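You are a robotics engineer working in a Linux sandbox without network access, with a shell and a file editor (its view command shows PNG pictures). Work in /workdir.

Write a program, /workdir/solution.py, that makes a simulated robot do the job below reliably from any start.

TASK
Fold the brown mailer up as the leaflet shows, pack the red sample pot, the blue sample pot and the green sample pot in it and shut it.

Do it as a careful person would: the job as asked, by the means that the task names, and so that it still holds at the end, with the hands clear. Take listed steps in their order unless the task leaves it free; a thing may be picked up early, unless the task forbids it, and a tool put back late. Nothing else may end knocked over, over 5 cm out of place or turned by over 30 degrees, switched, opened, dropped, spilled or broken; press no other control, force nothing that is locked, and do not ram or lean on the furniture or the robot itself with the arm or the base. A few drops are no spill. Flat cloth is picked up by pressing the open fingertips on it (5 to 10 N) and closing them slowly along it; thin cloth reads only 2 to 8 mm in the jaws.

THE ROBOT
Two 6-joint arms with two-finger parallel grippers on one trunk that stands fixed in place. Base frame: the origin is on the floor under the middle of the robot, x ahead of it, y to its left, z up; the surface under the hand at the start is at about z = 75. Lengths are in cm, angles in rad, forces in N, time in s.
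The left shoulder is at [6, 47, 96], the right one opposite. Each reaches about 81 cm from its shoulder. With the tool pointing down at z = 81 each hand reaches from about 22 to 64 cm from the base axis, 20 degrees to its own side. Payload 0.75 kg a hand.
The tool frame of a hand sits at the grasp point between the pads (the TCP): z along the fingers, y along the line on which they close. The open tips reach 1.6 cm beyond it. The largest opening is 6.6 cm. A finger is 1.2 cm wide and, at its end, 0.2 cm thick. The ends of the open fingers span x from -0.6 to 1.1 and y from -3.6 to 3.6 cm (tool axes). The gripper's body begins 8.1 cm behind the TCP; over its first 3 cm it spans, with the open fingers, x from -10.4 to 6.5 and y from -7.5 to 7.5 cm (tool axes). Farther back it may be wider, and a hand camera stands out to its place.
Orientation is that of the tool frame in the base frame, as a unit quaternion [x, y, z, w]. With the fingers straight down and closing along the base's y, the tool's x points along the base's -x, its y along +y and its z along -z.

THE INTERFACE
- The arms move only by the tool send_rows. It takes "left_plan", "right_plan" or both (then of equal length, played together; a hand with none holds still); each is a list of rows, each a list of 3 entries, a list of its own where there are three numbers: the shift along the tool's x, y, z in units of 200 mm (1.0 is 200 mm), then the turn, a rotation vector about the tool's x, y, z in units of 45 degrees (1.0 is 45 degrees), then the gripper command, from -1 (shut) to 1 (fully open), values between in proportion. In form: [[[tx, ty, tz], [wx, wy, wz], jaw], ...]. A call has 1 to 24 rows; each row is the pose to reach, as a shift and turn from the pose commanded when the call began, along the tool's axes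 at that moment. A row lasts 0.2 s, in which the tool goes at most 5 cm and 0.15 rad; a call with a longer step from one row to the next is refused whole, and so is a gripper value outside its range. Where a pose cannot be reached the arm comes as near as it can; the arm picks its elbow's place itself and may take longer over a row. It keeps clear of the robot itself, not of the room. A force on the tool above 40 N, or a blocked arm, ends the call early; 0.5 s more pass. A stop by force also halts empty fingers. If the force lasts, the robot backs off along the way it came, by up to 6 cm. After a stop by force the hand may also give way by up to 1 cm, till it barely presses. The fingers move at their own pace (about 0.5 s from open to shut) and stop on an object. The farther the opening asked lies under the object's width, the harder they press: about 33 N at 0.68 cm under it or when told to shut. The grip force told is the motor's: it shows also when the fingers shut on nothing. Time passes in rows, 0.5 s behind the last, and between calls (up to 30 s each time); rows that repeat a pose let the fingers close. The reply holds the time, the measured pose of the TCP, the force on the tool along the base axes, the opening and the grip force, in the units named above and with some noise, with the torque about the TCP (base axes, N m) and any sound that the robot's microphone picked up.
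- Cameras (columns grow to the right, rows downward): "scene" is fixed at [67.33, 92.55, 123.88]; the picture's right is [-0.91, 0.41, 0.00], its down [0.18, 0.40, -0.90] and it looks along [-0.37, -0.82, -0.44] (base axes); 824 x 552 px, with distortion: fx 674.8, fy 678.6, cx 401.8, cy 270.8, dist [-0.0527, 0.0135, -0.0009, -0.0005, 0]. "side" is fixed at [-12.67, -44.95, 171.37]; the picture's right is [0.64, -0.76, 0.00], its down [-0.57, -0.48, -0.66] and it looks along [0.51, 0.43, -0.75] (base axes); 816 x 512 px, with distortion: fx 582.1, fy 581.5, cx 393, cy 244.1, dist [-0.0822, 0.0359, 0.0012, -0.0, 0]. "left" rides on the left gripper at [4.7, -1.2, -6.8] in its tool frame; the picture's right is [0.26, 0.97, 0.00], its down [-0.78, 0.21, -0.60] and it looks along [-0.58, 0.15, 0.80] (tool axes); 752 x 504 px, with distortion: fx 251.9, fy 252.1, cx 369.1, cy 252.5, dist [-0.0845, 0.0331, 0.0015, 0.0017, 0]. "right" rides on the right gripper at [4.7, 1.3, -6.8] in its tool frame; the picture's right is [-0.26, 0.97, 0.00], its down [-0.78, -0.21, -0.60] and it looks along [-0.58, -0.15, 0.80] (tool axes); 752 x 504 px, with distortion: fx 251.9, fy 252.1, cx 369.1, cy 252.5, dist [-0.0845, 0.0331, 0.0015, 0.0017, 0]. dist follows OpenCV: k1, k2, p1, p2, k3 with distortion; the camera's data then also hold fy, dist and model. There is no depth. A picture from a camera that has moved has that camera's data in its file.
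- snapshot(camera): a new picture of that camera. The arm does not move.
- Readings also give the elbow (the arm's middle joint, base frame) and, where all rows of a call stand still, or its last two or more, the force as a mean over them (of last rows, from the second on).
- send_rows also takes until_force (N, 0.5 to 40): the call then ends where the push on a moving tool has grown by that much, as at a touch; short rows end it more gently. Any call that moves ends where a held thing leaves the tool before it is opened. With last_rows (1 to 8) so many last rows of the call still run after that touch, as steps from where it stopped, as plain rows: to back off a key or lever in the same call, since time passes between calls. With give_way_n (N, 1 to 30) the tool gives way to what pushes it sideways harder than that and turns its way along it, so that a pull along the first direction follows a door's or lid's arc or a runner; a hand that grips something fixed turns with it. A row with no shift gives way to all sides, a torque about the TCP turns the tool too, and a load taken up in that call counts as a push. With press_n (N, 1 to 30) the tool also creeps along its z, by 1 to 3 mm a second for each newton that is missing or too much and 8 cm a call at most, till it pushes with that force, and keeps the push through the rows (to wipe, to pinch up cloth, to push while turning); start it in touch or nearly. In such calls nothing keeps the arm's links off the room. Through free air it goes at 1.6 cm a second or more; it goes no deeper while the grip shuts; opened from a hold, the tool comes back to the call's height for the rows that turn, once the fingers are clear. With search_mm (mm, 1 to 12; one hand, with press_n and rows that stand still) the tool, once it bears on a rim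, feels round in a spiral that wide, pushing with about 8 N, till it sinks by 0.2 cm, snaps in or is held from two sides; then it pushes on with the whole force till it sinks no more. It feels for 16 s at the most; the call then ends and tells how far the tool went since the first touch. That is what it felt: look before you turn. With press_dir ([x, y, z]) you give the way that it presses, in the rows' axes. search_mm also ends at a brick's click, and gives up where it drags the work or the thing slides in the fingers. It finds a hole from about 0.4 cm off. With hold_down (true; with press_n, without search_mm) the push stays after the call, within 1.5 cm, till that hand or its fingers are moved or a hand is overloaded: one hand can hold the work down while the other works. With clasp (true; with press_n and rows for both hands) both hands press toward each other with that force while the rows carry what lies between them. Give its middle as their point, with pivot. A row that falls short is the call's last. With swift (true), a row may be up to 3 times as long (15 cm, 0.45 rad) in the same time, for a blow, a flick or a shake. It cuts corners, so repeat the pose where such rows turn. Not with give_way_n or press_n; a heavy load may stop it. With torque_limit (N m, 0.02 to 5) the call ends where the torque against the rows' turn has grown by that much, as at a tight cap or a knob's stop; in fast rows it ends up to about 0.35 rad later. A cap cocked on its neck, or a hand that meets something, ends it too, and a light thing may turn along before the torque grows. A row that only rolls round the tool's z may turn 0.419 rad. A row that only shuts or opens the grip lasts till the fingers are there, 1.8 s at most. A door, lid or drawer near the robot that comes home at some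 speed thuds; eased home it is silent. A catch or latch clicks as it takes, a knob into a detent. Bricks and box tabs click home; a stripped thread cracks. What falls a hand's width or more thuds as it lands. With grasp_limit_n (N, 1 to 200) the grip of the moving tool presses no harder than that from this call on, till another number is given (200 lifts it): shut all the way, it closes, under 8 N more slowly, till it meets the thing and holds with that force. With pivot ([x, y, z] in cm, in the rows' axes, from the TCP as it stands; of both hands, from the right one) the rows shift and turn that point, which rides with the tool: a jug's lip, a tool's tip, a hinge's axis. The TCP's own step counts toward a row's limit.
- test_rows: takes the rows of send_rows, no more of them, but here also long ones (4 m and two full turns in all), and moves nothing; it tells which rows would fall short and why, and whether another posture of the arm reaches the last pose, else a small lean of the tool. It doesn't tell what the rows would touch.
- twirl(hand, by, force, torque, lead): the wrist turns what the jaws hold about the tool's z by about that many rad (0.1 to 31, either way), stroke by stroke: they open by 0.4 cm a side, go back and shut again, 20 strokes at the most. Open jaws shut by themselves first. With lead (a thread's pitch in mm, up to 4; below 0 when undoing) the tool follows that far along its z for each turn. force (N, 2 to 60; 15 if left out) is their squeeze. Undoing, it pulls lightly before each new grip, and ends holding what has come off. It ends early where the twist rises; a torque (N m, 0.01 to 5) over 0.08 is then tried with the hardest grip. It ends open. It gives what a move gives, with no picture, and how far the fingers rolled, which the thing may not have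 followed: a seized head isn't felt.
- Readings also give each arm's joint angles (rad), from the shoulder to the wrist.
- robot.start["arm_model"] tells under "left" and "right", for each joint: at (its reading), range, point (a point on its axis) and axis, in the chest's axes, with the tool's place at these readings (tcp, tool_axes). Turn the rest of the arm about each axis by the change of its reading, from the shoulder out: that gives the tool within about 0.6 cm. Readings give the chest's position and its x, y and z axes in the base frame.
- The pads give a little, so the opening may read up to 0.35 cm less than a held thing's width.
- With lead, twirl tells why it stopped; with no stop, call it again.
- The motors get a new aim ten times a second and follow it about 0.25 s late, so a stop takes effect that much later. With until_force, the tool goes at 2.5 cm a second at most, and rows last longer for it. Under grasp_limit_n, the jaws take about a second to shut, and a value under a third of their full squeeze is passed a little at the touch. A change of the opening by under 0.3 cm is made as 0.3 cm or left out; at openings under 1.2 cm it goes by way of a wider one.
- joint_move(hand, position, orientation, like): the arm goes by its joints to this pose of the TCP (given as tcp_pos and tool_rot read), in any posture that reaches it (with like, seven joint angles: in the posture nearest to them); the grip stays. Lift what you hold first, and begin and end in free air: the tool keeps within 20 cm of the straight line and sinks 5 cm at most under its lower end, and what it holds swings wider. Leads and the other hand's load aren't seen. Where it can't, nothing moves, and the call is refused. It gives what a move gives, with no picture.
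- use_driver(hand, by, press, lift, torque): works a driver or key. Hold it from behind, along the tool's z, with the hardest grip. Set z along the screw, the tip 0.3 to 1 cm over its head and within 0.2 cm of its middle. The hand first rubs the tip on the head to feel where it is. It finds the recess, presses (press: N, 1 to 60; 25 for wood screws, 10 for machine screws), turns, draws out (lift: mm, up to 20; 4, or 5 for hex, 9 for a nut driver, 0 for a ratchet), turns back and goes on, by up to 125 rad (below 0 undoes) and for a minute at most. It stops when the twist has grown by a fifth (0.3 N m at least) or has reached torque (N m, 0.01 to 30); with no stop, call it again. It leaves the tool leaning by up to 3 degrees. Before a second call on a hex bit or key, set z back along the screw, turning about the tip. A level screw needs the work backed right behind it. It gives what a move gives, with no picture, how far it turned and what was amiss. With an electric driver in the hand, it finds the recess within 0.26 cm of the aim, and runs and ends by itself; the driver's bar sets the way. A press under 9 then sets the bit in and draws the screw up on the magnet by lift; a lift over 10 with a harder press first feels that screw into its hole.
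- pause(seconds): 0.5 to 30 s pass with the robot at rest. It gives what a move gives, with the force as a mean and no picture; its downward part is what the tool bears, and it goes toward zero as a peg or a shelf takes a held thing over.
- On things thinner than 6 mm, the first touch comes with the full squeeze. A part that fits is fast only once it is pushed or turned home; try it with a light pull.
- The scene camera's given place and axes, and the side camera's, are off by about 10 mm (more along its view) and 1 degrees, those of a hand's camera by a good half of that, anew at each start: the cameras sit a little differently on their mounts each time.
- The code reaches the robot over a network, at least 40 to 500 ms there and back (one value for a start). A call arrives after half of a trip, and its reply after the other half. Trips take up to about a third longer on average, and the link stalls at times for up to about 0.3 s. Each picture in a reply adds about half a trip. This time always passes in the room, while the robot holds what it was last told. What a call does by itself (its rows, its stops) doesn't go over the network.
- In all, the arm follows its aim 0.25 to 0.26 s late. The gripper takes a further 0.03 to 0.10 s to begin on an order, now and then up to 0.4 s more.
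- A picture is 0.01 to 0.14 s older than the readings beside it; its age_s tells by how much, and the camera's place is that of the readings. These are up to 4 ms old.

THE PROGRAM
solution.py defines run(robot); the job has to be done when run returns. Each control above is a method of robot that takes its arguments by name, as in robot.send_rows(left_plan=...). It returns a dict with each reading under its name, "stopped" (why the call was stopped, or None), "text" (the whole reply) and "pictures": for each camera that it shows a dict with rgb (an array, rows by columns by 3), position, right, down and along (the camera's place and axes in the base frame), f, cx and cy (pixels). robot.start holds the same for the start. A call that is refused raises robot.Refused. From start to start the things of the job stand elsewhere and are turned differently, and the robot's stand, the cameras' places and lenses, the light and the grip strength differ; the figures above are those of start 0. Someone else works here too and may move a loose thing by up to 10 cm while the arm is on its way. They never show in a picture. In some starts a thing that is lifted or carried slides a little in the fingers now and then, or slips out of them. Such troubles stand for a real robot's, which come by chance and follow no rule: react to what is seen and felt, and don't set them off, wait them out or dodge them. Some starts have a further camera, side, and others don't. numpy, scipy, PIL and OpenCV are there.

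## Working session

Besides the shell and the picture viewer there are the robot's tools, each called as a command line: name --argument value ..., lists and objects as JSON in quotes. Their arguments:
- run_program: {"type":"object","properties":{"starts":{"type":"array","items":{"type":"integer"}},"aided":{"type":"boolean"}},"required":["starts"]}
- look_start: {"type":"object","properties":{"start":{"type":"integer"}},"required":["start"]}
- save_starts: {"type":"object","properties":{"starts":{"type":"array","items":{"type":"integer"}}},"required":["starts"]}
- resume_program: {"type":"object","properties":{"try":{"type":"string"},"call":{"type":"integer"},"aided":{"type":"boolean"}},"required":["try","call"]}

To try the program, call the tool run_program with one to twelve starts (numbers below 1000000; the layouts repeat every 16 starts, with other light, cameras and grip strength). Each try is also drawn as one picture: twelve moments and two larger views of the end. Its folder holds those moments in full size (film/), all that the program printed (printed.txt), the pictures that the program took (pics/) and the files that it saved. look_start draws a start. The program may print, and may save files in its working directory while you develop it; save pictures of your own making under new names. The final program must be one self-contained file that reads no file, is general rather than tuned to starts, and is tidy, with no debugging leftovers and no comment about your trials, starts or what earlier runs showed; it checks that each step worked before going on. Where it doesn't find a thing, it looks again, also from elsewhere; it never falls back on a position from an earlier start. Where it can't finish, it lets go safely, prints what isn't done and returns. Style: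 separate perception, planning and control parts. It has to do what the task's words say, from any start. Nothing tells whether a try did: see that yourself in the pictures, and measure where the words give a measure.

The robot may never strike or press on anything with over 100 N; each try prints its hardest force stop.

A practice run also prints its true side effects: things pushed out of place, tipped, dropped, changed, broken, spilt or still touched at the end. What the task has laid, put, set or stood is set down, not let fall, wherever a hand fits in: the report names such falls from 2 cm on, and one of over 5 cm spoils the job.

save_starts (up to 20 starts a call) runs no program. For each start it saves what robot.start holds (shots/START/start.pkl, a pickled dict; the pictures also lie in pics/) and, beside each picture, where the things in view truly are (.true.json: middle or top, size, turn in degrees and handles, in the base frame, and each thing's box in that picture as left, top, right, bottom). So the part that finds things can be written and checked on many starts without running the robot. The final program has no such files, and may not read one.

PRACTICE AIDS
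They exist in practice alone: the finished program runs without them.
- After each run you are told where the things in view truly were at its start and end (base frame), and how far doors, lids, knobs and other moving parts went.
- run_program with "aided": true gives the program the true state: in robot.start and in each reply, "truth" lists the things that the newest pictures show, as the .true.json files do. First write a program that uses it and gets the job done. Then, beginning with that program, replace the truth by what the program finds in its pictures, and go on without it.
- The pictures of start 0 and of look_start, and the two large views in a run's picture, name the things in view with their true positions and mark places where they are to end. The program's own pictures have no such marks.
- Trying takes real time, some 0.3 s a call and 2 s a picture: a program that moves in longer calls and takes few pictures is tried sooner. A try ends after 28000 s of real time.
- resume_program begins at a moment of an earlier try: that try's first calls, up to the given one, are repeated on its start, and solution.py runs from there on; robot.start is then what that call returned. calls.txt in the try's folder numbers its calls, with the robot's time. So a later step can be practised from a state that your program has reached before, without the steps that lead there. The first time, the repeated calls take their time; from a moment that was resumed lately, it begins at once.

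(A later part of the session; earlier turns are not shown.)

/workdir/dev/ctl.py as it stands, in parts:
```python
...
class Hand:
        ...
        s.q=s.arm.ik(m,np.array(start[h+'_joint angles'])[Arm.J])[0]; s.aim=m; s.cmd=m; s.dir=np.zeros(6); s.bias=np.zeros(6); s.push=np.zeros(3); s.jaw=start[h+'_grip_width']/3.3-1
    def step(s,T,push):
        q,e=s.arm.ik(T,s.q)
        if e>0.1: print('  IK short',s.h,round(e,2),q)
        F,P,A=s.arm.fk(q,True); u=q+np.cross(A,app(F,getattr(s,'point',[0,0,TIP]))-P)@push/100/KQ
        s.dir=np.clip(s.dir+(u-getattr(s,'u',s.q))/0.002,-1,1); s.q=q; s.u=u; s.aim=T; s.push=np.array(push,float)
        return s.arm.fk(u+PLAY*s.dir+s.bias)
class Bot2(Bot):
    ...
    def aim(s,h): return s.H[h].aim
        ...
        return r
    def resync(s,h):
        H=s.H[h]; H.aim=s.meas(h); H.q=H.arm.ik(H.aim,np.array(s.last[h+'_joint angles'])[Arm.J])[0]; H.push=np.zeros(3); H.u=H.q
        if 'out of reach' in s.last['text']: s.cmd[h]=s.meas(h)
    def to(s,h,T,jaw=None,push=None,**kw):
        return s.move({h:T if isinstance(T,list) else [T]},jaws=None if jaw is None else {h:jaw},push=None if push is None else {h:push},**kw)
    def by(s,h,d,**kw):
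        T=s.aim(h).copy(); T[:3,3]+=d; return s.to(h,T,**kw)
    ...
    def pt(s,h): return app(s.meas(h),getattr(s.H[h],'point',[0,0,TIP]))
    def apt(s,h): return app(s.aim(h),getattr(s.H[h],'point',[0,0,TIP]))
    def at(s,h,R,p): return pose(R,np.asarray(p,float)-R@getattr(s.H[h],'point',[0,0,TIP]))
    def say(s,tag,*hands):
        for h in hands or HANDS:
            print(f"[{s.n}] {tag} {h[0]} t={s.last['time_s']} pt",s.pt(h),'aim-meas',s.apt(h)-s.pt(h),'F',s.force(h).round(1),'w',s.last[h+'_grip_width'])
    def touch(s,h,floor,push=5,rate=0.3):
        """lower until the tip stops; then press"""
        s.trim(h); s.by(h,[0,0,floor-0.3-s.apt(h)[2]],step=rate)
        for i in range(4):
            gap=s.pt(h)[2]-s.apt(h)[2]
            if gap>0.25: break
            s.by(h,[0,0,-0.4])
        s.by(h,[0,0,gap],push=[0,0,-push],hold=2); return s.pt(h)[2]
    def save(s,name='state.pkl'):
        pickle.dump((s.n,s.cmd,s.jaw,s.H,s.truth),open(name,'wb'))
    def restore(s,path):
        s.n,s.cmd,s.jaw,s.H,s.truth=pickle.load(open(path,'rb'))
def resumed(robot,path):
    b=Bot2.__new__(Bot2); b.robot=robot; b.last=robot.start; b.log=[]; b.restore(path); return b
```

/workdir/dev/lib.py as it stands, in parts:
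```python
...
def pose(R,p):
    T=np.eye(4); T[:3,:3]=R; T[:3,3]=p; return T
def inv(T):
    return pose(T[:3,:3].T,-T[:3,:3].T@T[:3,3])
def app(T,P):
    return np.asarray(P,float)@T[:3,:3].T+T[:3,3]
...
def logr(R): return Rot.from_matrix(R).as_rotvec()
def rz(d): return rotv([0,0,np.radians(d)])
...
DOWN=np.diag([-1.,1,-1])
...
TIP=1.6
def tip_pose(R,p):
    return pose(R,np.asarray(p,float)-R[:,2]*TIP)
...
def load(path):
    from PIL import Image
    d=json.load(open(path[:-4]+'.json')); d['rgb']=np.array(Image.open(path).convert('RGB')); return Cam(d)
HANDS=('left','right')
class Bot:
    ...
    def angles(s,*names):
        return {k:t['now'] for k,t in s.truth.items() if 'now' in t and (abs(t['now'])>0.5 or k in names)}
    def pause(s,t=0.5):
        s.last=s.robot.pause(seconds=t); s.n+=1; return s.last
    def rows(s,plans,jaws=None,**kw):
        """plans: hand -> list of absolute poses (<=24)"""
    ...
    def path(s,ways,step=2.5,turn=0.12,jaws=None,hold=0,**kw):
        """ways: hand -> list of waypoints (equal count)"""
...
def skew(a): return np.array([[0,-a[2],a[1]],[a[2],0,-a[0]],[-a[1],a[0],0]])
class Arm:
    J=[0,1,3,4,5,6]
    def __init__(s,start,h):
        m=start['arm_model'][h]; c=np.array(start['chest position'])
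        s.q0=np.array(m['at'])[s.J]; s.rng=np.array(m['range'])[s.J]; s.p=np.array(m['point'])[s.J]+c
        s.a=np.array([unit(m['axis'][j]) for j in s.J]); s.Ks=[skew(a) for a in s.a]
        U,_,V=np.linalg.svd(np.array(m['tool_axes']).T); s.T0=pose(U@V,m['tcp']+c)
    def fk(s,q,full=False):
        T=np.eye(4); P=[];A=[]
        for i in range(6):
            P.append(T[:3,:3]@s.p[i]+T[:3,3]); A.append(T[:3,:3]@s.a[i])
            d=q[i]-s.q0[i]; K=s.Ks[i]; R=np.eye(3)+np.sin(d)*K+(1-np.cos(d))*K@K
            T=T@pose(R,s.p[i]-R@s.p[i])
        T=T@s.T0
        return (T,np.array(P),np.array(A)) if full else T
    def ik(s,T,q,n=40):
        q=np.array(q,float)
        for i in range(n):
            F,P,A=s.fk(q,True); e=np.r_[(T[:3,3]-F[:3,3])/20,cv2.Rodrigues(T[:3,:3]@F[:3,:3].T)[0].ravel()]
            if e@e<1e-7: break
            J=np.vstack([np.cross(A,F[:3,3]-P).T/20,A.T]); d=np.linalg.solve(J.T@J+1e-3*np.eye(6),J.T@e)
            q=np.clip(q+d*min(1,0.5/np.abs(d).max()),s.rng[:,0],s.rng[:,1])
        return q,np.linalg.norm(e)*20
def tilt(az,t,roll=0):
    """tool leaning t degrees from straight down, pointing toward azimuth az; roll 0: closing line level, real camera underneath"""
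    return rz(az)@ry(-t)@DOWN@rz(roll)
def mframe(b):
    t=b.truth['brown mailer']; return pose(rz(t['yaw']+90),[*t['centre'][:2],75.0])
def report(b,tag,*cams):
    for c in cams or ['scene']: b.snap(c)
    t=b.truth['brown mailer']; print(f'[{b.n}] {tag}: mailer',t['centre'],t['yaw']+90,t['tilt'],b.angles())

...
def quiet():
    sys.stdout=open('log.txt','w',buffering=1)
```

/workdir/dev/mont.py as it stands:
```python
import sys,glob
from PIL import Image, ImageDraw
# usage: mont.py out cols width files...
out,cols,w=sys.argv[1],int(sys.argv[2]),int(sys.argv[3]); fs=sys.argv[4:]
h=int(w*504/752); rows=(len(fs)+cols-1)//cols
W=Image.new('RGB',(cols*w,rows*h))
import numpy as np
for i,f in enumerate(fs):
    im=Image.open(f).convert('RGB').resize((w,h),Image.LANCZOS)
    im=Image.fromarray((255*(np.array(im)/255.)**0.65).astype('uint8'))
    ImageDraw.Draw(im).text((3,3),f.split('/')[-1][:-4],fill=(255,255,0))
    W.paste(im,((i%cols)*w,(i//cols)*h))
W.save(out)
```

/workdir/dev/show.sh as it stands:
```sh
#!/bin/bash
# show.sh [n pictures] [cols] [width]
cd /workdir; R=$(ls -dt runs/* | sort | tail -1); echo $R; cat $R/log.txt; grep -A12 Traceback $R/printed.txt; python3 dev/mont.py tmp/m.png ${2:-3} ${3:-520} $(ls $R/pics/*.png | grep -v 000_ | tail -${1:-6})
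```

View /workdir/tmp/m.png

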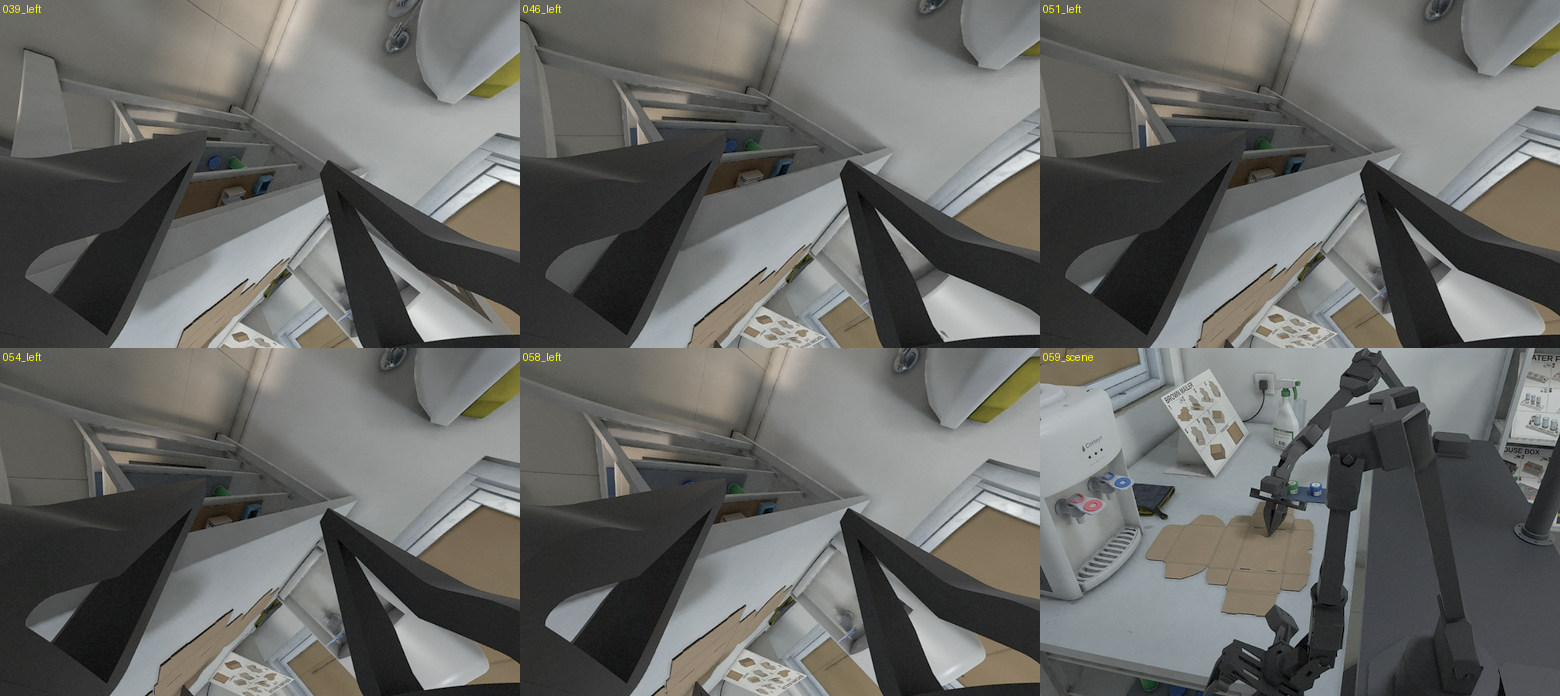

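```bash
cd /workdir; python3 - <<'E'
s=open('dev/lib.py').read()
a=s.index("class Arm:"); b=s.index("def tilt(")
s=s[:a]+'''def _rz(a): c,s=np.cos(a),np.sin(a); return np.array([[c,-s,0],[s,c,0],[0,0,1.]])
def _ry(a): c,s=np.cos(a),np.sin(a); return np.array([[c,0,s],[0,1.,0],[-s,0,c]])
class Unreachable(Exception): pass
class Arm:
    J=[0,1,3,4,5,6]; UP=np.array([5.955,0,30.0]); FORE=30.0; HAND=19.97
    def __init__(s,start,h):
        m=start['arm_model'][h]; s.S=np.array(m['point'][1])+[0,0,96.]; s.sg=m['axis'][0][2]
        s.q0=np.array(m['at'])[s.J]; s.rng=np.array(m['range'])[s.J]
    def fk(s,q,full=False):
        R0=_rz(s.sg*q[0]); R1=R0@_ry(q[1]); E=s.S+R1@s.UP; R2=R1@_ry(q[2]); W=E+R2[:,2]*s.FORE
        R3=R2@_rz(s.sg*q[3]); R4=R3@_ry(q[4]); R5=R4@_rz(s.sg*q[5]); T=pose(R5,W+R5[:,2]*s.HAND)
        if not full: return T
        return T,np.array([s.S,s.S,E,W,W,W]),np.array([s.sg*R0[:,2],R0[:,1],R1[:,1],s.sg*R2[:,2],R3[:,1],s.sg*R4[:,2]])
    def solve(s,T):
        d=T[:3,3]-T[:3,2]*s.HAND-s.S; yaw=np.arctan2(d[1],d[0]); L=np.linalg.norm(d); a=np.linalg.norm(s.UP); off=np.arctan2(s.UP[0],s.UP[2])
        c=(L*L-a*a-s.FORE**2)/(2*a*s.FORE)
        if abs(c)>=1: return []
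        e=np.arccos(c); q1=np.arctan2(np.hypot(d[0],d[1]),d[2])-np.arctan2(s.FORE*np.sin(e),a+s.FORE*c)-off; q2=e+off
        W=(_rz(yaw)@_ry(q1+q2)).T@T[:3,:3]; out=[]
        for k in (1,-1):
            q=np.array([s.sg*yaw,q1,q2,s.sg*np.arctan2(k*W[1,2],k*W[0,2]),k*np.arccos(np.clip(W[2,2],-1,1)),s.sg*np.arctan2(k*W[2,1],-k*W[2,0])])
            if np.all(q>s.rng[:,0]+0.03) and np.all(q<s.rng[:,1]-0.03): out.append(q)
        return out
    def ik(s,T,q,n=0):
        c=s.solve(T)
        if not c: raise Unreachable(str(T[:3,3]))
        return min(c,key=lambda x:np.abs(x-q).sum()),0
'''+s[b:]
open('dev/lib.py','w').write(s)
s=open('dev/ctl.py').read()
s=s.replace("""    def step(s,T,push):
        q,e=s.arm.ik(T,s.q)
        if e>0.1: print('  IK short',s.h,round(e,2),q)
""","""    def step(s,T,push,q=None):
        if q is None: q,e=s.arm.ik(T,s.q)
        if np.abs(q-s.q).max()>0.6: raise Unreachable(f'jump {s.h} {s.q} {q}')
""")
s=s.replace("    def resync(s,h):","""    def travel(s,h,T,jaw=None,like=None):
        H=s.H[h]; q0=H.q; q1=H.arm.ik(T,q0 if like is None else like)[0]; n=2
        while True:
            Q=[q0+(q1-q0)*t for t in np.linspace(0,1,n+1)]; Ts=[H.arm.fk(q) for q in Q]
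            if all(np.linalg.norm(a[:3,3]-b[:3,3])<3.5 and np.linalg.norm(logr(a[:3,:3].T@b[:3,:3]))<0.12 for a,b in zip(Ts,Ts[1:])) and np.abs(q1-q0).max()/n<0.15: break
            n+=1
        low=min(app(t,[0,0,TIP])[2] for t in Ts); lift=max(0,min(Ts[0][2,3],Ts[-1][2,3])-1.6-low)
        if lift>1: print('  travel dips',lift)
        L=[H.step(t,np.zeros(3),q) for t,q in zip(Ts[1:],Q[1:])]; L.append(L[-1])
        for i in range(0,len(L),24):
            r=s.rows({h:L[i:i+24]},None if jaw is None else {h:jaw})
            if r['stopped'] or 'out of reach' in r['text']: raise Unreachable(r['text'][-200:])
        qm=np.array(s.last[h+'_joint angles'])[Arm.J]
        if np.abs(qm-q1).max()>0.1: print('  posture differs',qm,q1); H.q=H.u=H.arm.ik(T,qm)[0]
        print('  travel',h,q1)
    def resync(s,h):""")
s=s.replace("b.restore(path); return b","b.restore(path)\n    for h in HANDS: b.H[h].arm=Arm(pickle.load(open('/workdir/shots/0/start.pkl','rb')),h)\n    return b")
open('dev/ctl.py','w').write(s)
E
cat > tmp/a.py <<'E'
import sys; sys.path.insert(0,'dev')
from lib import *
am,ch,log=pickle.load(open(f'runs/005_start12/log.pkl','rb'))
for h in HANDS:
    A=Arm({'arm_model':am},h); E=[]
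    for cmd,r in log:
        q=np.array(r[h+'_joint angles'])[A.J]; m=pose(Rot.from_quat(r[h+'_tool_rot']).as_matrix(),r[h+'_tcp_pos'])
        D=inv(m)@A.fk(q); E.append(np.r_[D[:3,3],np.degrees(logr(D[:3,:3])),np.abs(A.ik(A.fk(q),q)[0]-q).max()])
    print(np.mean(E,0),np.std(E,0))
A=Arm({'arm_model':am},'left')
for t in (20,45,60):
  for roll in (90,-90): print(t,roll,A.solve(tip_pose(tilt(-85,t,roll),[41.5,31,76])))
E
python3 tmp/a.py
```

```text
[ 0.   -0.   -0.01  0.01  0.05  0.06  0.  ] [0.04 0.03 0.03 0.06 0.07 0.05 0.  ]
[ 0.01 -0.01 -0.    0.01  0.05 -0.03  0.  ] [0.03 0.03 0.02 0.06 0.06 0.07 0.  ]
20 90 [array([0.24, 0.44, 2.07, 0.61, 0.6 , 2.97]), array([ 0.24,  0.44,  2.07, -2.53, -0.6 , -0.17])]
20 -90 [array([ 0.24,  0.44,  2.07,  0.61,  0.6 , -0.17]), array([ 0.24,  0.44,  2.07, -2.53, -0.6 ,  2.97])]
45 90 [array([0.02, 0.56, 2.13, 1.24, 0.84, 2.2 ]), array([ 0.02,  0.56,  2.13, -1.9 , -0.84, -0.94])]
45 -90 [array([ 0.02,  0.56,  2.13,  1.24,  0.84, -0.94]), array([ 0.02,  0.56,  2.13, -1.9 , -0.84,  2.2 ])]
60 90 [array([-0.08,  0.7 ,  2.1 ,  1.39,  1.08,  1.96]), array([-0.08,  0.7 ,  2.1 , -1.75, -1.08, -1.18])]
60 -90 [array([-0.08,  0.7 ,  2.1 ,  1.39,  1.08, -1.18]), array([-0.08,  0.7 ,  2.1 , -1.75, -1.08,  1.96])]
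```

```bash
cd /workdir; cat > solution.py <<'E'
import sys; sys.path.insert(0,'/workdir/dev')
from ctl import *
def run(robot):
    quiet(); b=resumed(robot,'/workdir/runs/006_start12/state.pkl'); M=mframe(b)
    P=lambda *p: app(M,p); U=-M[:3,1]
    b.by('left',[0,0,7],push=[0,0,0]); b.by('right',[0,0,0],push=[0,0,-15])
    R=M[:3,:3]@tilt(-90,45,-90); s=-np.sign(R[:,1]@U)
    b.H['left'].point=np.array([0,s*3.3,TIP])
    b.travel('left',b.at('left',R,P(0,24,6)),jaw=1,like=np.array([0,0.5,2.1,1.2,0.8,-0.9])); b.to('left',b.at('left',R,P(0,23.6,1.2))); b.say('above','left')
    b.touch('left',75,2); b.say('touch','left')
    report(b,'on table','left')
    for i in range(5):
        b.by('left',U*0.7,hold=2); b.say('in','left')
    report(b,'pushed','left')
    b.pause(); b.save()
    for i in range(6):
        b.by('left',U*0.05+[0,0,0.3],hold=2,push=[0,0,0]); b.say('up','left')
        if i%2: report(b,'lifted','left')
    report(b,'lifted','scene')
E
```

```text
(no output)
```

resume_program --try "006_start12" --call 17 --aided true

```text
start 12: the program ran to its end; ended at 62 s after 24 calls; force stops 0; side effects: mailer is still touched; mailer left inner is still touched; picture: runs/009_start12/film.png
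truly, at the start (base frame, cm): brown mailer middle [37.7, 11.9, 75.1], turned -83.0 degrees; red sample pot middle [27.1, -22.8, 77.2], turned -87.0 degrees; brown mailer inside top [38.1, 12.0, 75.3], turned -83.0 degrees; blue sample pot middle [34.6, -22.5, 77.2], turned -87.0 degrees; green sample pot middle [42.1, -22.1, 77.2], turned -87.0 degrees; brown mailer front wall middle [28.8, 10.9, 75.1], turned to 0.0 degrees (shut 90.0, open 0.0); brown mailer right front ear middle [30.2, -0.7, 75.1], turned to -0.0 degrees (shut 90.0, open 0.0); sample board middle [34.6, -22.5, 75.2], turned -87.0 degrees; brown mailer right outer wall middle [39.2, -0.5, 75.1], turned to -0.0 degrees (shut 90.0, open 0.0); brown mailer right wall top middle [39.6, -4.0, 75.1], turned to 0.0 degrees (shut 90.0, open 0.0); brown mailer back wall middle [46.8, 13.0, 75.1], turned to -0.0 degrees (shut 90.0, open 0.0); brown mailer right inner wall middle [40.0, -7.4, 75.1], turned to 0.0 degrees (shut 90.0, open 0.0); brown mailer right back ear middle [48.0, 1.4, 75.1], turned to 0.0 degrees (shut 90.0, open 0.0); brown mailer left front ear middle [27.5, 22.4, 75.1], turned to -0.0 degrees (shut 90.0, open 0.0); brown mailer left outer wall middle [36.3, 24.3, 75.1], turned to -0.0 degrees (shut 90.0, open 0.0); brown mailer left back ear middle [45.3, 24.5, 75.1], turned to 0.0 degrees (shut 90.0, open 0.0)
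truly, at the end (base frame, cm): brown mailer middle [43.4, 6.8, 75.1], turned -85.0 degrees; red sample pot middle [27.1, -22.8, 77.2], turned -87.0 degrees; brown mailer inside top [43.8, 6.8, 75.3], turned -85.0 degrees; blue sample pot middle [34.6, -22.5, 77.2], turned -87.0 degrees; green sample pot middle [42.1, -22.1, 77.2], turned -87.0 degrees; brown mailer left inner wall middle [41.7, 26.0, 76.0], turned to 7.7 degrees (shut 90.0, open 0.0); brown mailer left wall top middle [42.0, 22.7, 75.2], turned to 7.0 degrees (shut 90.0, open 0.0); brown mailer right outer wall middle [44.4, -5.7, 75.2], turned to 0.5 degrees (shut 90.0, open 0.0); brown mailer left outer wall middle [42.3, 19.2, 75.1], turned to -0.0 degrees (shut 90.0, open 0.0); brown mailer front wall middle [34.4, 6.0, 75.2], turned to 0.1 degrees (shut 90.0, open 0.0); brown mailer right front ear middle [35.5, -5.6, 75.2], turned to 0.0 degrees (shut 90.0, open 0.0); brown mailer right wall top middle [44.7, -9.2, 75.2], turned to -0.1 degrees (shut 90.0, open 0.0); brown mailer back wall middle [52.4, 7.5, 75.1], turned to 0.0 degrees (shut 90.0, open 0.0); brown mailer right back ear middle [53.3, -4.0, 75.2], turned to 0.2 degrees (shut 90.0, open 0.0); brown mailer left back ear middle [51.3, 19.1, 75.2], turned to 0.0 degrees (shut 90.0, open 0.0); brown mailer left front ear middle [33.5, 17.6, 75.2], turned to 0.0 degrees (shut 90.0, open 0.0)
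truly, parts that move: brown mailer front wall turns from 90 (shut) to 0 (open) degrees: 0 at the start, 0 to 0.1 on the way, 0.1 at the end; brown mailer right front ear turns from 90 (shut) to 0 (open) degrees: -0 at the start, -0 to -0 on the way, 0 at the end; brown mailer right outer wall turns from 90 (shut) to 0 (open) degrees: -0 at the start, -0 to 0.8 on the way, 0.5 at the end; brown mailer right wall top turns from 90 (shut) to 0 (open) degrees: 0 at the start, -0.1 to 0 on the way, -0.1 at the end; brown mailer back wall turns from 90 (shut) to 0 (open) degrees: -0 at the start, -0 to -0 on the way, 0 at the end; brown mailer right inner wall turns from 90 (shut) to 0 (open) degrees: 0 at the start, 0 to 0 on the way, -0 at the end; brown mailer right back ear turns from 90 (shut) to 0 (open) degrees: 0 at the start, 0 to 0.2 on the way, 0.2 at the end; brown mailer left front ear turns from 90 (shut) to 0 (open) degrees: -0 at the start, -0 to -0 on the way, 0 at the end
```

```bash
cd /workdir; dev/show.sh
```

```text
runs/009_start12
  travel dips 2.7143743497185113
  travel left [ 0.08  0.35  2.13  1.11  0.89 -0.67]
[21] above l t=40.2 pt [41.48 30.53 76.07] aim-meas [-0.14  0.48  0.13] F [-4.   0.7  2.9] w 6.6
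[23] touch l t=43.5 pt [41.26 31.04 75.48] aim-meas [ 0.08 -0.02 -0.03] F [ 5.2 -2.5 -0.7] w 6.55
[24] on table: mailer [43.2, 7.2, 75.1] 5.0 0 {'right outer wall': 0.6}
[25] in l t=45.2 pt [41.46 30.56 75.61] aim-meas [-0.06 -0.25 -0.16] F [-6.4  5.9  7.3] w 6.6
[26] in l t=46.6 pt [41.46 30.24 75.5 ] aim-meas [ 0.   -0.62 -0.05] F [-7.4  7.4 10.5] w 6.6
[27] in l t=48.0 pt [41.61 29.98 75.48] aim-meas [-0.08 -1.06 -0.03] F [-10.4  14.8  17.7] w 6.6
[28] in l t=49.3 pt [41.8  29.23 75.49] aim-meas [-0.22 -1.01 -0.04] F [-7.2 11.5 11.7] w 6.6
[29] in l t=50.7 pt [41.92 29.08 75.47] aim-meas [-0.27 -1.56 -0.02] F [-9.7 17.8 16.1] w 6.6
[30] pushed: mailer [43.3, 7.0, 75.1] 5.0 0 {}
[32] up l t=53.7 pt [42.04 29.01 75.5 ] aim-meas [-0.38 -1.54  0.25] F [-1.7 14.4 -2.6] w 6.6
[33] up l t=55.0 pt [42.08 28.95 75.77] aim-meas [-0.43 -1.53  0.28] F [-0.8 12.4 -4.6] w 6.6
[34] lifted: mailer [43.3, 6.9, 75.1] 5.0 0 {'left outer wall': 1.1}
[35] up l t=56.8 pt [42.09 28.94 76.01] aim-meas [-0.43 -1.57  0.34] F [-0.4 13.2 -4.4] w 6.6
[36] up l t=58.1 pt [42.14 28.89 76.25] aim-meas [-0.48 -1.57  0.4 ] F [-0.6 12.8 -3.9] w 6.6
[37] lifted: mailer [43.4, 6.8, 75.1] 5.0 0 {'left wall top': 3.7, 'left inner wall': 4.0}
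[38] up l t=59.9 pt [42.13 28.78 76.72] aim-meas [-0.46 -1.51  0.23] F [-0.7 12.2 -3.6] w 6.6
[39] up l t=61.2 pt [42.16 28.72 77.05] aim-meas [-0.49 -1.49  0.2 ] F [-1.  12.3 -3. ] w 6.6
[40] lifted: mailer [43.4, 6.8, 75.1] 5.0 0 {'left wall top': 6.9, 'left inner wall': 7.6}
[41] lifted: mailer [43.4, 6.8, 75.1] 5.0 0 {'left wall top': 7.0, 'left inner wall': 7.6}
```

View /workdir/tmp/m.png

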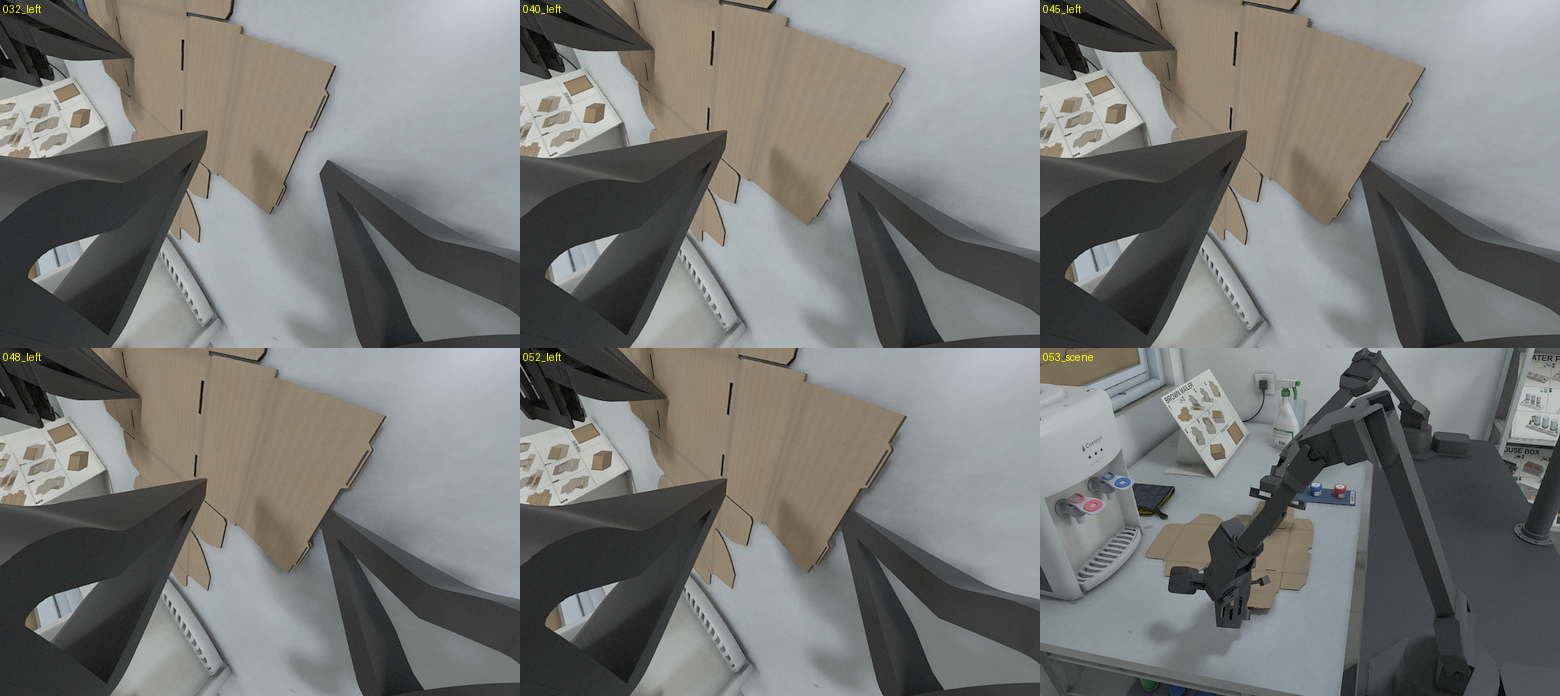

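```bash
cd /workdir
head -40 runs/009_start12/calls.txt | tail -28 | tr '\n' ';'
cat > solution.py <<'E'
import sys; sys.path.insert(0,'/workdir/dev')
from ctl import *
def run(robot):
    quiet(); b=resumed(robot,'/workdir/runs/009_start12/state.pkl'); M=mframe(b)
    P=lambda *p: app(M,p); U=-M[:3,1]; Z=np.array([0,0,1.]); h='left'
    R=b.aim(h)[:3,:3]; p0=b.pt(h); hinge=p0+U*6.6
    def arc(a0,a1,r,push=0):
        for a in np.linspace(a0,a1,max(2,int(abs(a1-a0)/15)+1))[1:]:
            d=-U*np.cos(np.radians(a))+Z*np.sin(np.radians(a))
            b.to(h,b.at(h,R,hinge+d*r),step=0.4,push=-d*push)
    b.to(h,b.at(h,R,p0),push=U*8)
    arc(0,45,6.6,8); b.say('45',h); report(b,'45','left')
    b.by(h,-U*3,push=[0,0,0],step=0.5); report(b,'released','left'); b.pause(5); report(b,'released','left','scene')
    b.pause(); b.save()
E
```

```text
13 28.3 s send_rows;14 29.6 s send_rows;15 29.8 s snapshot;16 30.2 s snapshot;17 31.6 s pause;18 33.4 s send_rows;19 34.5 s send_rows;20 38.6 s send_rows;21 40.2 s send_rows;22 42.1 s send_rows;23 43.5 s send_rows;24 43.7 s snapshot;25 45.2 s send_rows;26 46.6 s send_rows;27 48.0 s send_rows;28 49.3 s send_rows;29 50.7 s send_rows;30 50.9 s snapshot;31 52.3 s pause;32 53.7 s send_rows;33 55.0 s send_rows;34 55.3 s snapshot;35 56.8 s send_rows;36 58.1 s send_rows;37 58.4 s snapshot;38 59.9 s send_rows;39 61.2 s send_rows;40 61.5 s snapshot;
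```

resume_program --try "009_start12" --call 31 --aided true

```text
start 12: the program ran to its end; ended at 70 s after 11 calls; force stops 0; side effects: mailer is still touched; picture: runs/010_start12/film.png
truly, at the start (base frame, cm): brown mailer middle [37.7, 11.9, 75.1], turned -83.0 degrees; red sample pot middle [27.1, -22.8, 77.2], turned -87.0 degrees; brown mailer inside top [38.1, 12.0, 75.3], turned -83.0 degrees; blue sample pot middle [34.6, -22.5, 77.2], turned -87.0 degrees; green sample pot middle [42.1, -22.1, 77.2], turned -87.0 degrees; brown mailer front wall middle [28.8, 10.9, 75.1], turned to 0.0 degrees (shut 90.0, open 0.0); brown mailer right front ear middle [30.2, -0.7, 75.1], turned to -0.0 degrees (shut 90.0, open 0.0); sample board middle [34.6, -22.5, 75.2], turned -87.0 degrees; brown mailer right outer wall middle [39.2, -0.5, 75.1], turned to -0.0 degrees (shut 90.0, open 0.0); brown mailer right wall top middle [39.6, -4.0, 75.1], turned to 0.0 degrees (shut 90.0, open 0.0); brown mailer back wall middle [46.8, 13.0, 75.1], turned to -0.0 degrees (shut 90.0, open 0.0); brown mailer right inner wall middle [40.0, -7.4, 75.1], turned to 0.0 degrees (shut 90.0, open 0.0); brown mailer right back ear middle [48.0, 1.4, 75.1], turned to 0.0 degrees (shut 90.0, open 0.0); brown mailer left front ear middle [27.5, 22.4, 75.1], turned to -0.0 degrees (shut 90.0, open 0.0); brown mailer left outer wall middle [36.3, 24.3, 75.1], turned to -0.0 degrees (shut 90.0, open 0.0); brown mailer left back ear middle [45.3, 24.5, 75.1], turned to 0.0 degrees (shut 90.0, open 0.0)
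truly, at the end (base frame, cm): brown mailer middle [43.7, 6.1, 75.1], turned -84.0 degrees; red sample pot middle [27.1, -22.8, 77.2], turned -87.0 degrees; brown mailer inside top [44.1, 6.1, 75.3], turned -84.0 degrees; blue sample pot middle [34.6, -22.5, 77.2], turned -87.0 degrees; green sample pot middle [42.1, -22.1, 77.2], turned -87.0 degrees; brown mailer right outer wall middle [45.1, -6.3, 75.2], turned to 0.5 degrees (shut 90.0, open 0.0); brown mailer left inner wall middle [41.6, 25.4, 75.2], turned to -0.3 degrees (shut 90.0, open 0.0); brown mailer front wall middle [34.8, 5.1, 75.2], turned to 0.4 degrees (shut 90.0, open 0.0); brown mailer right front ear middle [36.2, -6.5, 75.2], turned to 0.2 degrees (shut 90.0, open 0.0); brown mailer left wall top middle [42.0, 22.0, 75.2], turned to -0.2 degrees (shut 90.0, open 0.0); brown mailer back wall middle [52.7, 7.1, 75.1], turned to 0.0 degrees (shut 90.0, open 0.0); brown mailer right wall top middle [45.5, -9.8, 75.2], turned to -0.1 degrees (shut 90.0, open 0.0); brown mailer right back ear middle [53.9, -4.5, 75.2], turned to 0.3 degrees (shut 90.0, open 0.0); brown mailer left outer wall middle [42.3, 18.5, 75.2], turned to 0.4 degrees (shut 90.0, open 0.0); brown mailer right inner wall middle [45.9, -13.2, 75.2], turned to -0.0 degrees (shut 90.0, open 0.0); brown mailer left back ear middle [51.3, 18.6, 75.2], turned to 0.0 degrees (shut 90.0, open 0.0)
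truly, parts that move: brown mailer front wall turns from 90 (shut) to 0 (open) degrees: 0 at the start, 0 to 0.4 on the way, 0.4 at the end; brown mailer right front ear turns from 90 (shut) to 0 (open) degrees: -0 at the start, -0 to 0.2 on the way, 0.2 at the end; brown mailer right outer wall turns from 90 (shut) to 0 (open) degrees: -0 at the start, -0 to 0.8 on the way, 0.5 at the end; brown mailer right wall top turns from 90 (shut) to 0 (open) degrees: 0 at the start, -0.1 to 0 on the way, -0.1 at the end; brown mailer back wall turns from 90 (shut) to 0 (open) degrees: -0 at the start, -0 to -0 on the way, 0 at the end; brown mailer right inner wall turns from 90 (shut) to 0 (open) degrees: 0 at the start, 0 to 0 on the way, -0 at the end; brown mailer right back ear turns from 90 (shut) to 0 (open) degrees: 0 at the start, 0 to 0.3 on the way, 0.3 at the end; brown mailer left front ear turns from 90 (shut) to 0 (open) degrees: -0 at the start, -0 to 0.2 on the way, 0.2 at the end
```

```bash
cd /workdir; dev/show.sh 4 4 450
```

```text
runs/010_start12
[35] 45 l t=59.4 pt [41.02 25.78 79.95] aim-meas [1.12 1.34 0.19] F [-0.7  0.3 -3.1] w 6.6
[36] 45: mailer [43.7, 6.1, 75.1] 6.0 0 {'right outer wall': 0.6}
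[38] released: mailer [43.7, 6.1, 75.1] 6.0 0 {'right outer wall': 0.6}
[41] released: mailer [43.7, 6.1, 75.1] 6.0 0 {}
```

View /workdir/tmp/m.png

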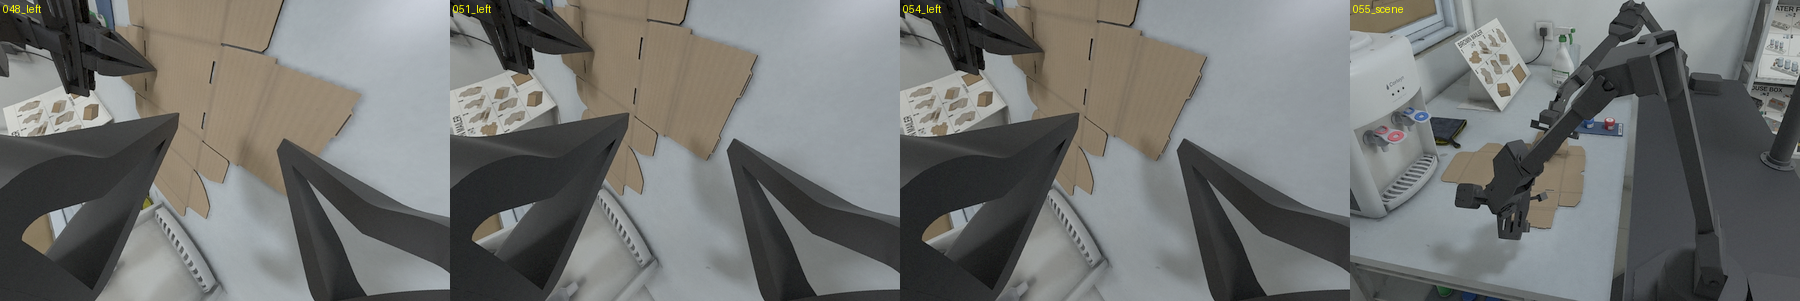

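```bash
cd /workdir; cat > solution.py <<'E'
import sys; sys.path.insert(0,'/workdir/dev')
from ctl import *
def run(robot):
    quiet(); b=resumed(robot,'/workdir/runs/009_start12/state.pkl'); M=mframe(b)
    P=lambda *p: app(M,p); U=-M[:3,1]; Z=np.array([0,0,1.]); h='left'
    R=b.aim(h)[:3,:3]; p0=b.pt(h); hinge=p0+U*6.6; a0=b.apt(h)
    for k,a in enumerate([5,10,15,20,25,30,36,42,50]):
        d=-U*np.cos(np.radians(a))+Z*np.sin(np.radians(a))
        b.to(h,b.at(h,R,a0+U*6.6+d*6.6),step=0.3,push=[0,0,0]); b.say(str(a),h); report(b,str(a),'left')
        if a in (15,30): b.pause(); b.save(f'state{a}.pkl')
    b.by(h,-U*4,push=[0,0,0],step=0.5); report(b,'released','left'); b.pause(5); report(b,'released','left')
    b.pause(); b.save()
E
```

```text
(no output)
```

resume_program --try "009_start12" --call 31 --aided true

```text
start 12: the program ran to its end; ended at 82 s after 25 calls; force stops 0; side effects: mailer is still touched; picture: runs/011_start12/film.png
truly, at the start (base frame, cm): brown mailer middle [37.7, 11.9, 75.1], turned -83.0 degrees; red sample pot middle [27.1, -22.8, 77.2], turned -87.0 degrees; brown mailer inside top [38.1, 12.0, 75.3], turned -83.0 degrees; blue sample pot middle [34.6, -22.5, 77.2], turned -87.0 degrees; green sample pot middle [42.1, -22.1, 77.2], turned -87.0 degrees; brown mailer front wall middle [28.8, 10.9, 75.1], turned to 0.0 degrees (shut 90.0, open 0.0); brown mailer right front ear middle [30.2, -0.7, 75.1], turned to -0.0 degrees (shut 90.0, open 0.0); sample board middle [34.6, -22.5, 75.2], turned -87.0 degrees; brown mailer right outer wall middle [39.2, -0.5, 75.1], turned to -0.0 degrees (shut 90.0, open 0.0); brown mailer right wall top middle [39.6, -4.0, 75.1], turned to 0.0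 degrees (shut 90.0, open 0.0); brown mailer back wall middle [46.8, 13.0, 75.1], turned to -0.0 degrees (shut 90.0, open 0.0); brown mailer right inner wall middle [40.0, -7.4, 75.1], turned to 0.0 degrees (shut 90.0, open 0.0); brown mailer right back ear middle [48.0, 1.4, 75.1], turned to 0.0 degrees (shut 90.0, open 0.0); brown mailer left front ear middle [27.5, 22.4, 75.1], turned to -0.0 degrees (shut 90.0, open 0.0); brown mailer left outer wall middle [36.3, 24.3, 75.1], turned to -0.0 degrees (shut 90.0, open 0.0); brown mailer left back ear middle [45.3, 24.5, 75.1], turned to 0.0 degrees (shut 90.0, open 0.0)
truly, at the end (base frame, cm): brown mailer middle [43.4, 6.8, 75.1], turned -85.0 degrees; red sample pot middle [27.1, -22.8, 77.2], turned -87.0 degrees; brown mailer inside top [43.8, 6.8, 75.3], turned -85.0 degrees; blue sample pot middle [34.6, -22.5, 77.2], turned -87.0 degrees; green sample pot middle [42.1, -22.1, 77.2], turned -87.0 degrees; brown mailer right outer wall middle [44.4, -5.7, 75.2], turned to 0.4 degrees (shut 90.0, open 0.0); brown mailer left inner wall middle [41.8, 26.1, 75.2], turned to -0.2 degrees (shut 90.0, open 0.0); brown mailer front wall middle [34.4, 6.0, 75.2], turned to 0.1 degrees (shut 90.0, open 0.0); brown mailer left wall top middle [42.1, 22.7, 75.2], turned to -0.2 degrees (shut 90.0, open 0.0); brown mailer right front ear middle [35.5, -5.6, 75.2], turned to 0.0 degrees (shut 90.0, open 0.0); brown mailer right wall top middle [44.7, -9.2, 75.2], turned to -0.1 degrees (shut 90.0, open 0.0); brown mailer back wall middle [52.4, 7.5, 75.1], turned to 0.0 degrees (shut 90.0, open 0.0); brown mailer right back ear middle [53.2, -4.1, 75.2], turned to 0.2 degrees (shut 90.0, open 0.0); brown mailer left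 outer wall middle [42.3, 19.2, 75.2], turned to 0.4 degrees (shut 90.0, open 0.0); brown mailer right inner wall middle [45.0, -12.6, 75.2], turned to -0.1 degrees (shut 90.0, open 0.0); brown mailer left front ear middle [33.5, 17.6, 75.2], turned to 0.0 degrees (shut 90.0, open 0.0)
truly, parts that move: brown mailer front wall turns from 90 (shut) to 0 (open) degrees: 0 at the start, 0 to 0.1 on the way, 0.1 at the end; brown mailer right front ear turns from 90 (shut) to 0 (open) degrees: -0 at the start, -0 to -0 on the way, 0 at the end; brown mailer right outer wall turns from 90 (shut) to 0 (open) degrees: -0 at the start, -0 to 0.5 on the way, 0.4 at the end; brown mailer right wall top turns from 90 (shut) to 0 (open) degrees: 0 at the start, -0.1 to 0 on the way, -0.1 at the end; brown mailer back wall turns from 90 (shut) to 0 (open) degrees: -0 at the start, -0 to -0 on the way, 0 at the end; brown mailer right inner wall turns from 90 (shut) to 0 (open) degrees: 0 at the start, -0.1 to 0 on the way, -0.1 at the end; brown mailer right back ear turns from 90 (shut) to 0 (open) degrees: 0 at the start, 0 to 0.2 on the way, 0.2 at the end; brown mailer left front ear turns from 90 (shut) to 0 (open) degrees: -0 at the start, -0 to -0 on the way, 0 at the end
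```

```bash
cd /workdir; dev/show.sh 8 4 450
```

```text
runs/011_start12
[32] 5 l t=53.7 pt [42.01 28.99 75.76] aim-meas [-0.36 -1.49  0.26] F [-0.5 13.6 -3.9] w 6.6
[33] 5: mailer [43.3, 6.9, 75.1] 5.0 0 {'left outer wall': 1.1}
[34] 10 l t=55.4 pt [42.2  28.86 76.42] aim-meas [-0.55 -1.44  0.17] F [ 2.9 12.2 -3. ] w 6.6
[35] 10: mailer [43.4, 6.8, 75.1] 5.0 0 {'left wall top': 4.2, 'left inner wall': 4.4}
[36] 15 l t=57.1 pt [42.11 28.75 76.92] aim-meas [-0.44 -1.45  0.24] F [-2.5 12.2 -2.9] w 6.6
[37] 15: mailer [43.4, 6.8, 75.1] 5.0 0 {'left wall top': 6.2, 'left inner wall': 6.8}
[39] 20 l t=60.1 pt [42.14 28.58 77.5 ] aim-meas [-0.45 -1.46  0.21] F [-3.  12.9 -1.8] w 6.6
[40] 20: mailer [43.4, 6.8, 75.1] 5.0 0 {'left wall top': 8.8, 'left inner wall': 9.7}
[41] 25 l t=61.9 pt [41.81 27.18 78.31] aim-meas [-0.1  -0.28 -0.07] F [ 2.6 -0.7 -3.8] w 6.6
[42] 25: mailer [43.4, 6.8, 75.1] 5.0 0 {}
[43] 30 l t=63.6 pt [41.78 26.85 78.78] aim-meas [-0.05 -0.2  -0.03] F [ 1.4  0.6 -4.3] w 6.6
[44] 30: mailer [43.4, 6.8, 75.1] 5.0 0 {}
[46] 36 l t=66.8 pt [41.68 26.52 79.27] aim-meas [ 0.08 -0.25  0.06] F [-0.7  0.8 -3.6] w 6.6
[47] 36: mailer [43.4, 6.8, 75.1] 5.0 0 {}
[48] 42 l t=68.7 pt [41.71 26.14 79.83] aim-meas [ 0.08 -0.31  0.03] F [-0.1  0.1 -3.4] w 6.6
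[49] 42: mailer [43.4, 6.8, 75.1] 5.0 0 {}
[50] 50 l t=70.8 pt [41.84 25.52 80.44] aim-meas [ 0.02 -0.35  0.06] F [-0.4  0.8 -3.3] w 6.6
[51] 50: mailer [43.4, 6.8, 75.1] 5.0 0 {}
[53] released: mailer [43.4, 6.8, 75.1] 5.0 0 {}
[55] released: mailer [43.4, 6.8, 75.1] 5.0 0 {}
```

View /workdir/tmp/m.png

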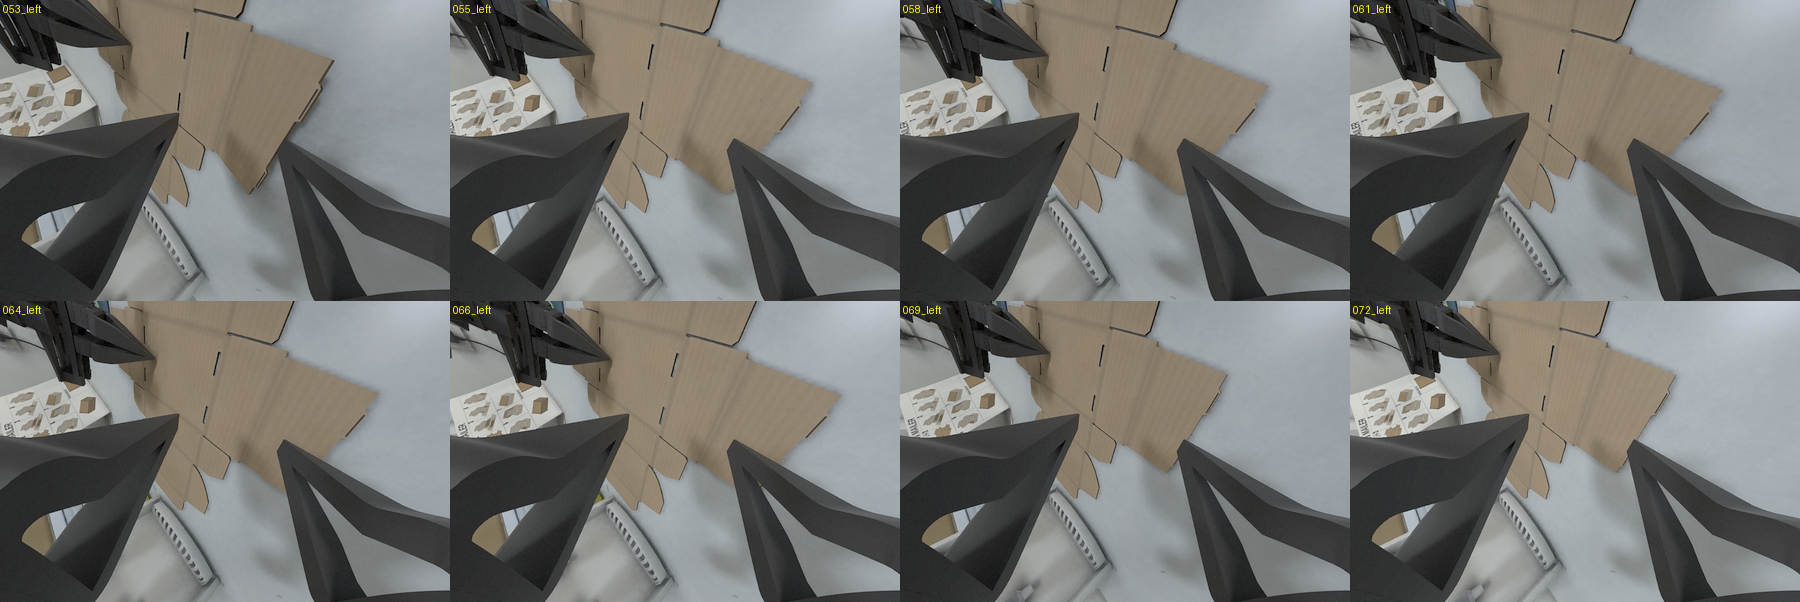

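```bash
cd /workdir; cat > solution.py <<'E'
import sys; sys.path.insert(0,'/workdir/dev')
from ctl import *
def run(robot):
    quiet(); b=Bot2(robot); M=mframe(b); h='left'
    P=lambda *p: app(M,p)
    b.to('right',tip_pose(DOWN,[30,-30,95]))
    R=M[:3,:3]@DOWN
    b.to(h,b.at(h,R,P(0,7,4)),jaw=-1)
    for uv,roll in [((0,7.5),0),((0,8.8),0),((0,9.7),0),((0,15.0),0),((0,16.0),0),((-4.6,0),90),((-5.5,0),90),((-6.3,0),90),((5.5,0),90),((11.8,0),90),((-9,8.5),0)]:
        R=M[:3,:3]@rz(-roll)@DOWN
        b.to(h,b.at(h,R,P(*uv,1.3)),push=[0,0,0],turn=0.13); b.touch(h,75.3,10); b.say(str(uv),h); report(b,'10',h)
        b.to(h,b.aim(h),push=[0,0,-25],hold=2); b.say(str(uv),h); report(b,'25',h)
        b.by(h,[0,0,1.5],push=[0,0,0],step=0.5); b.truth={'brown mailer':b.truth['brown mailer']}; M=mframe(b)
E
sed -i "s/abs(t\['now'\])>0.5/abs(t['now'])>0.25/" dev/lib.py
```

```text
(no output)
```

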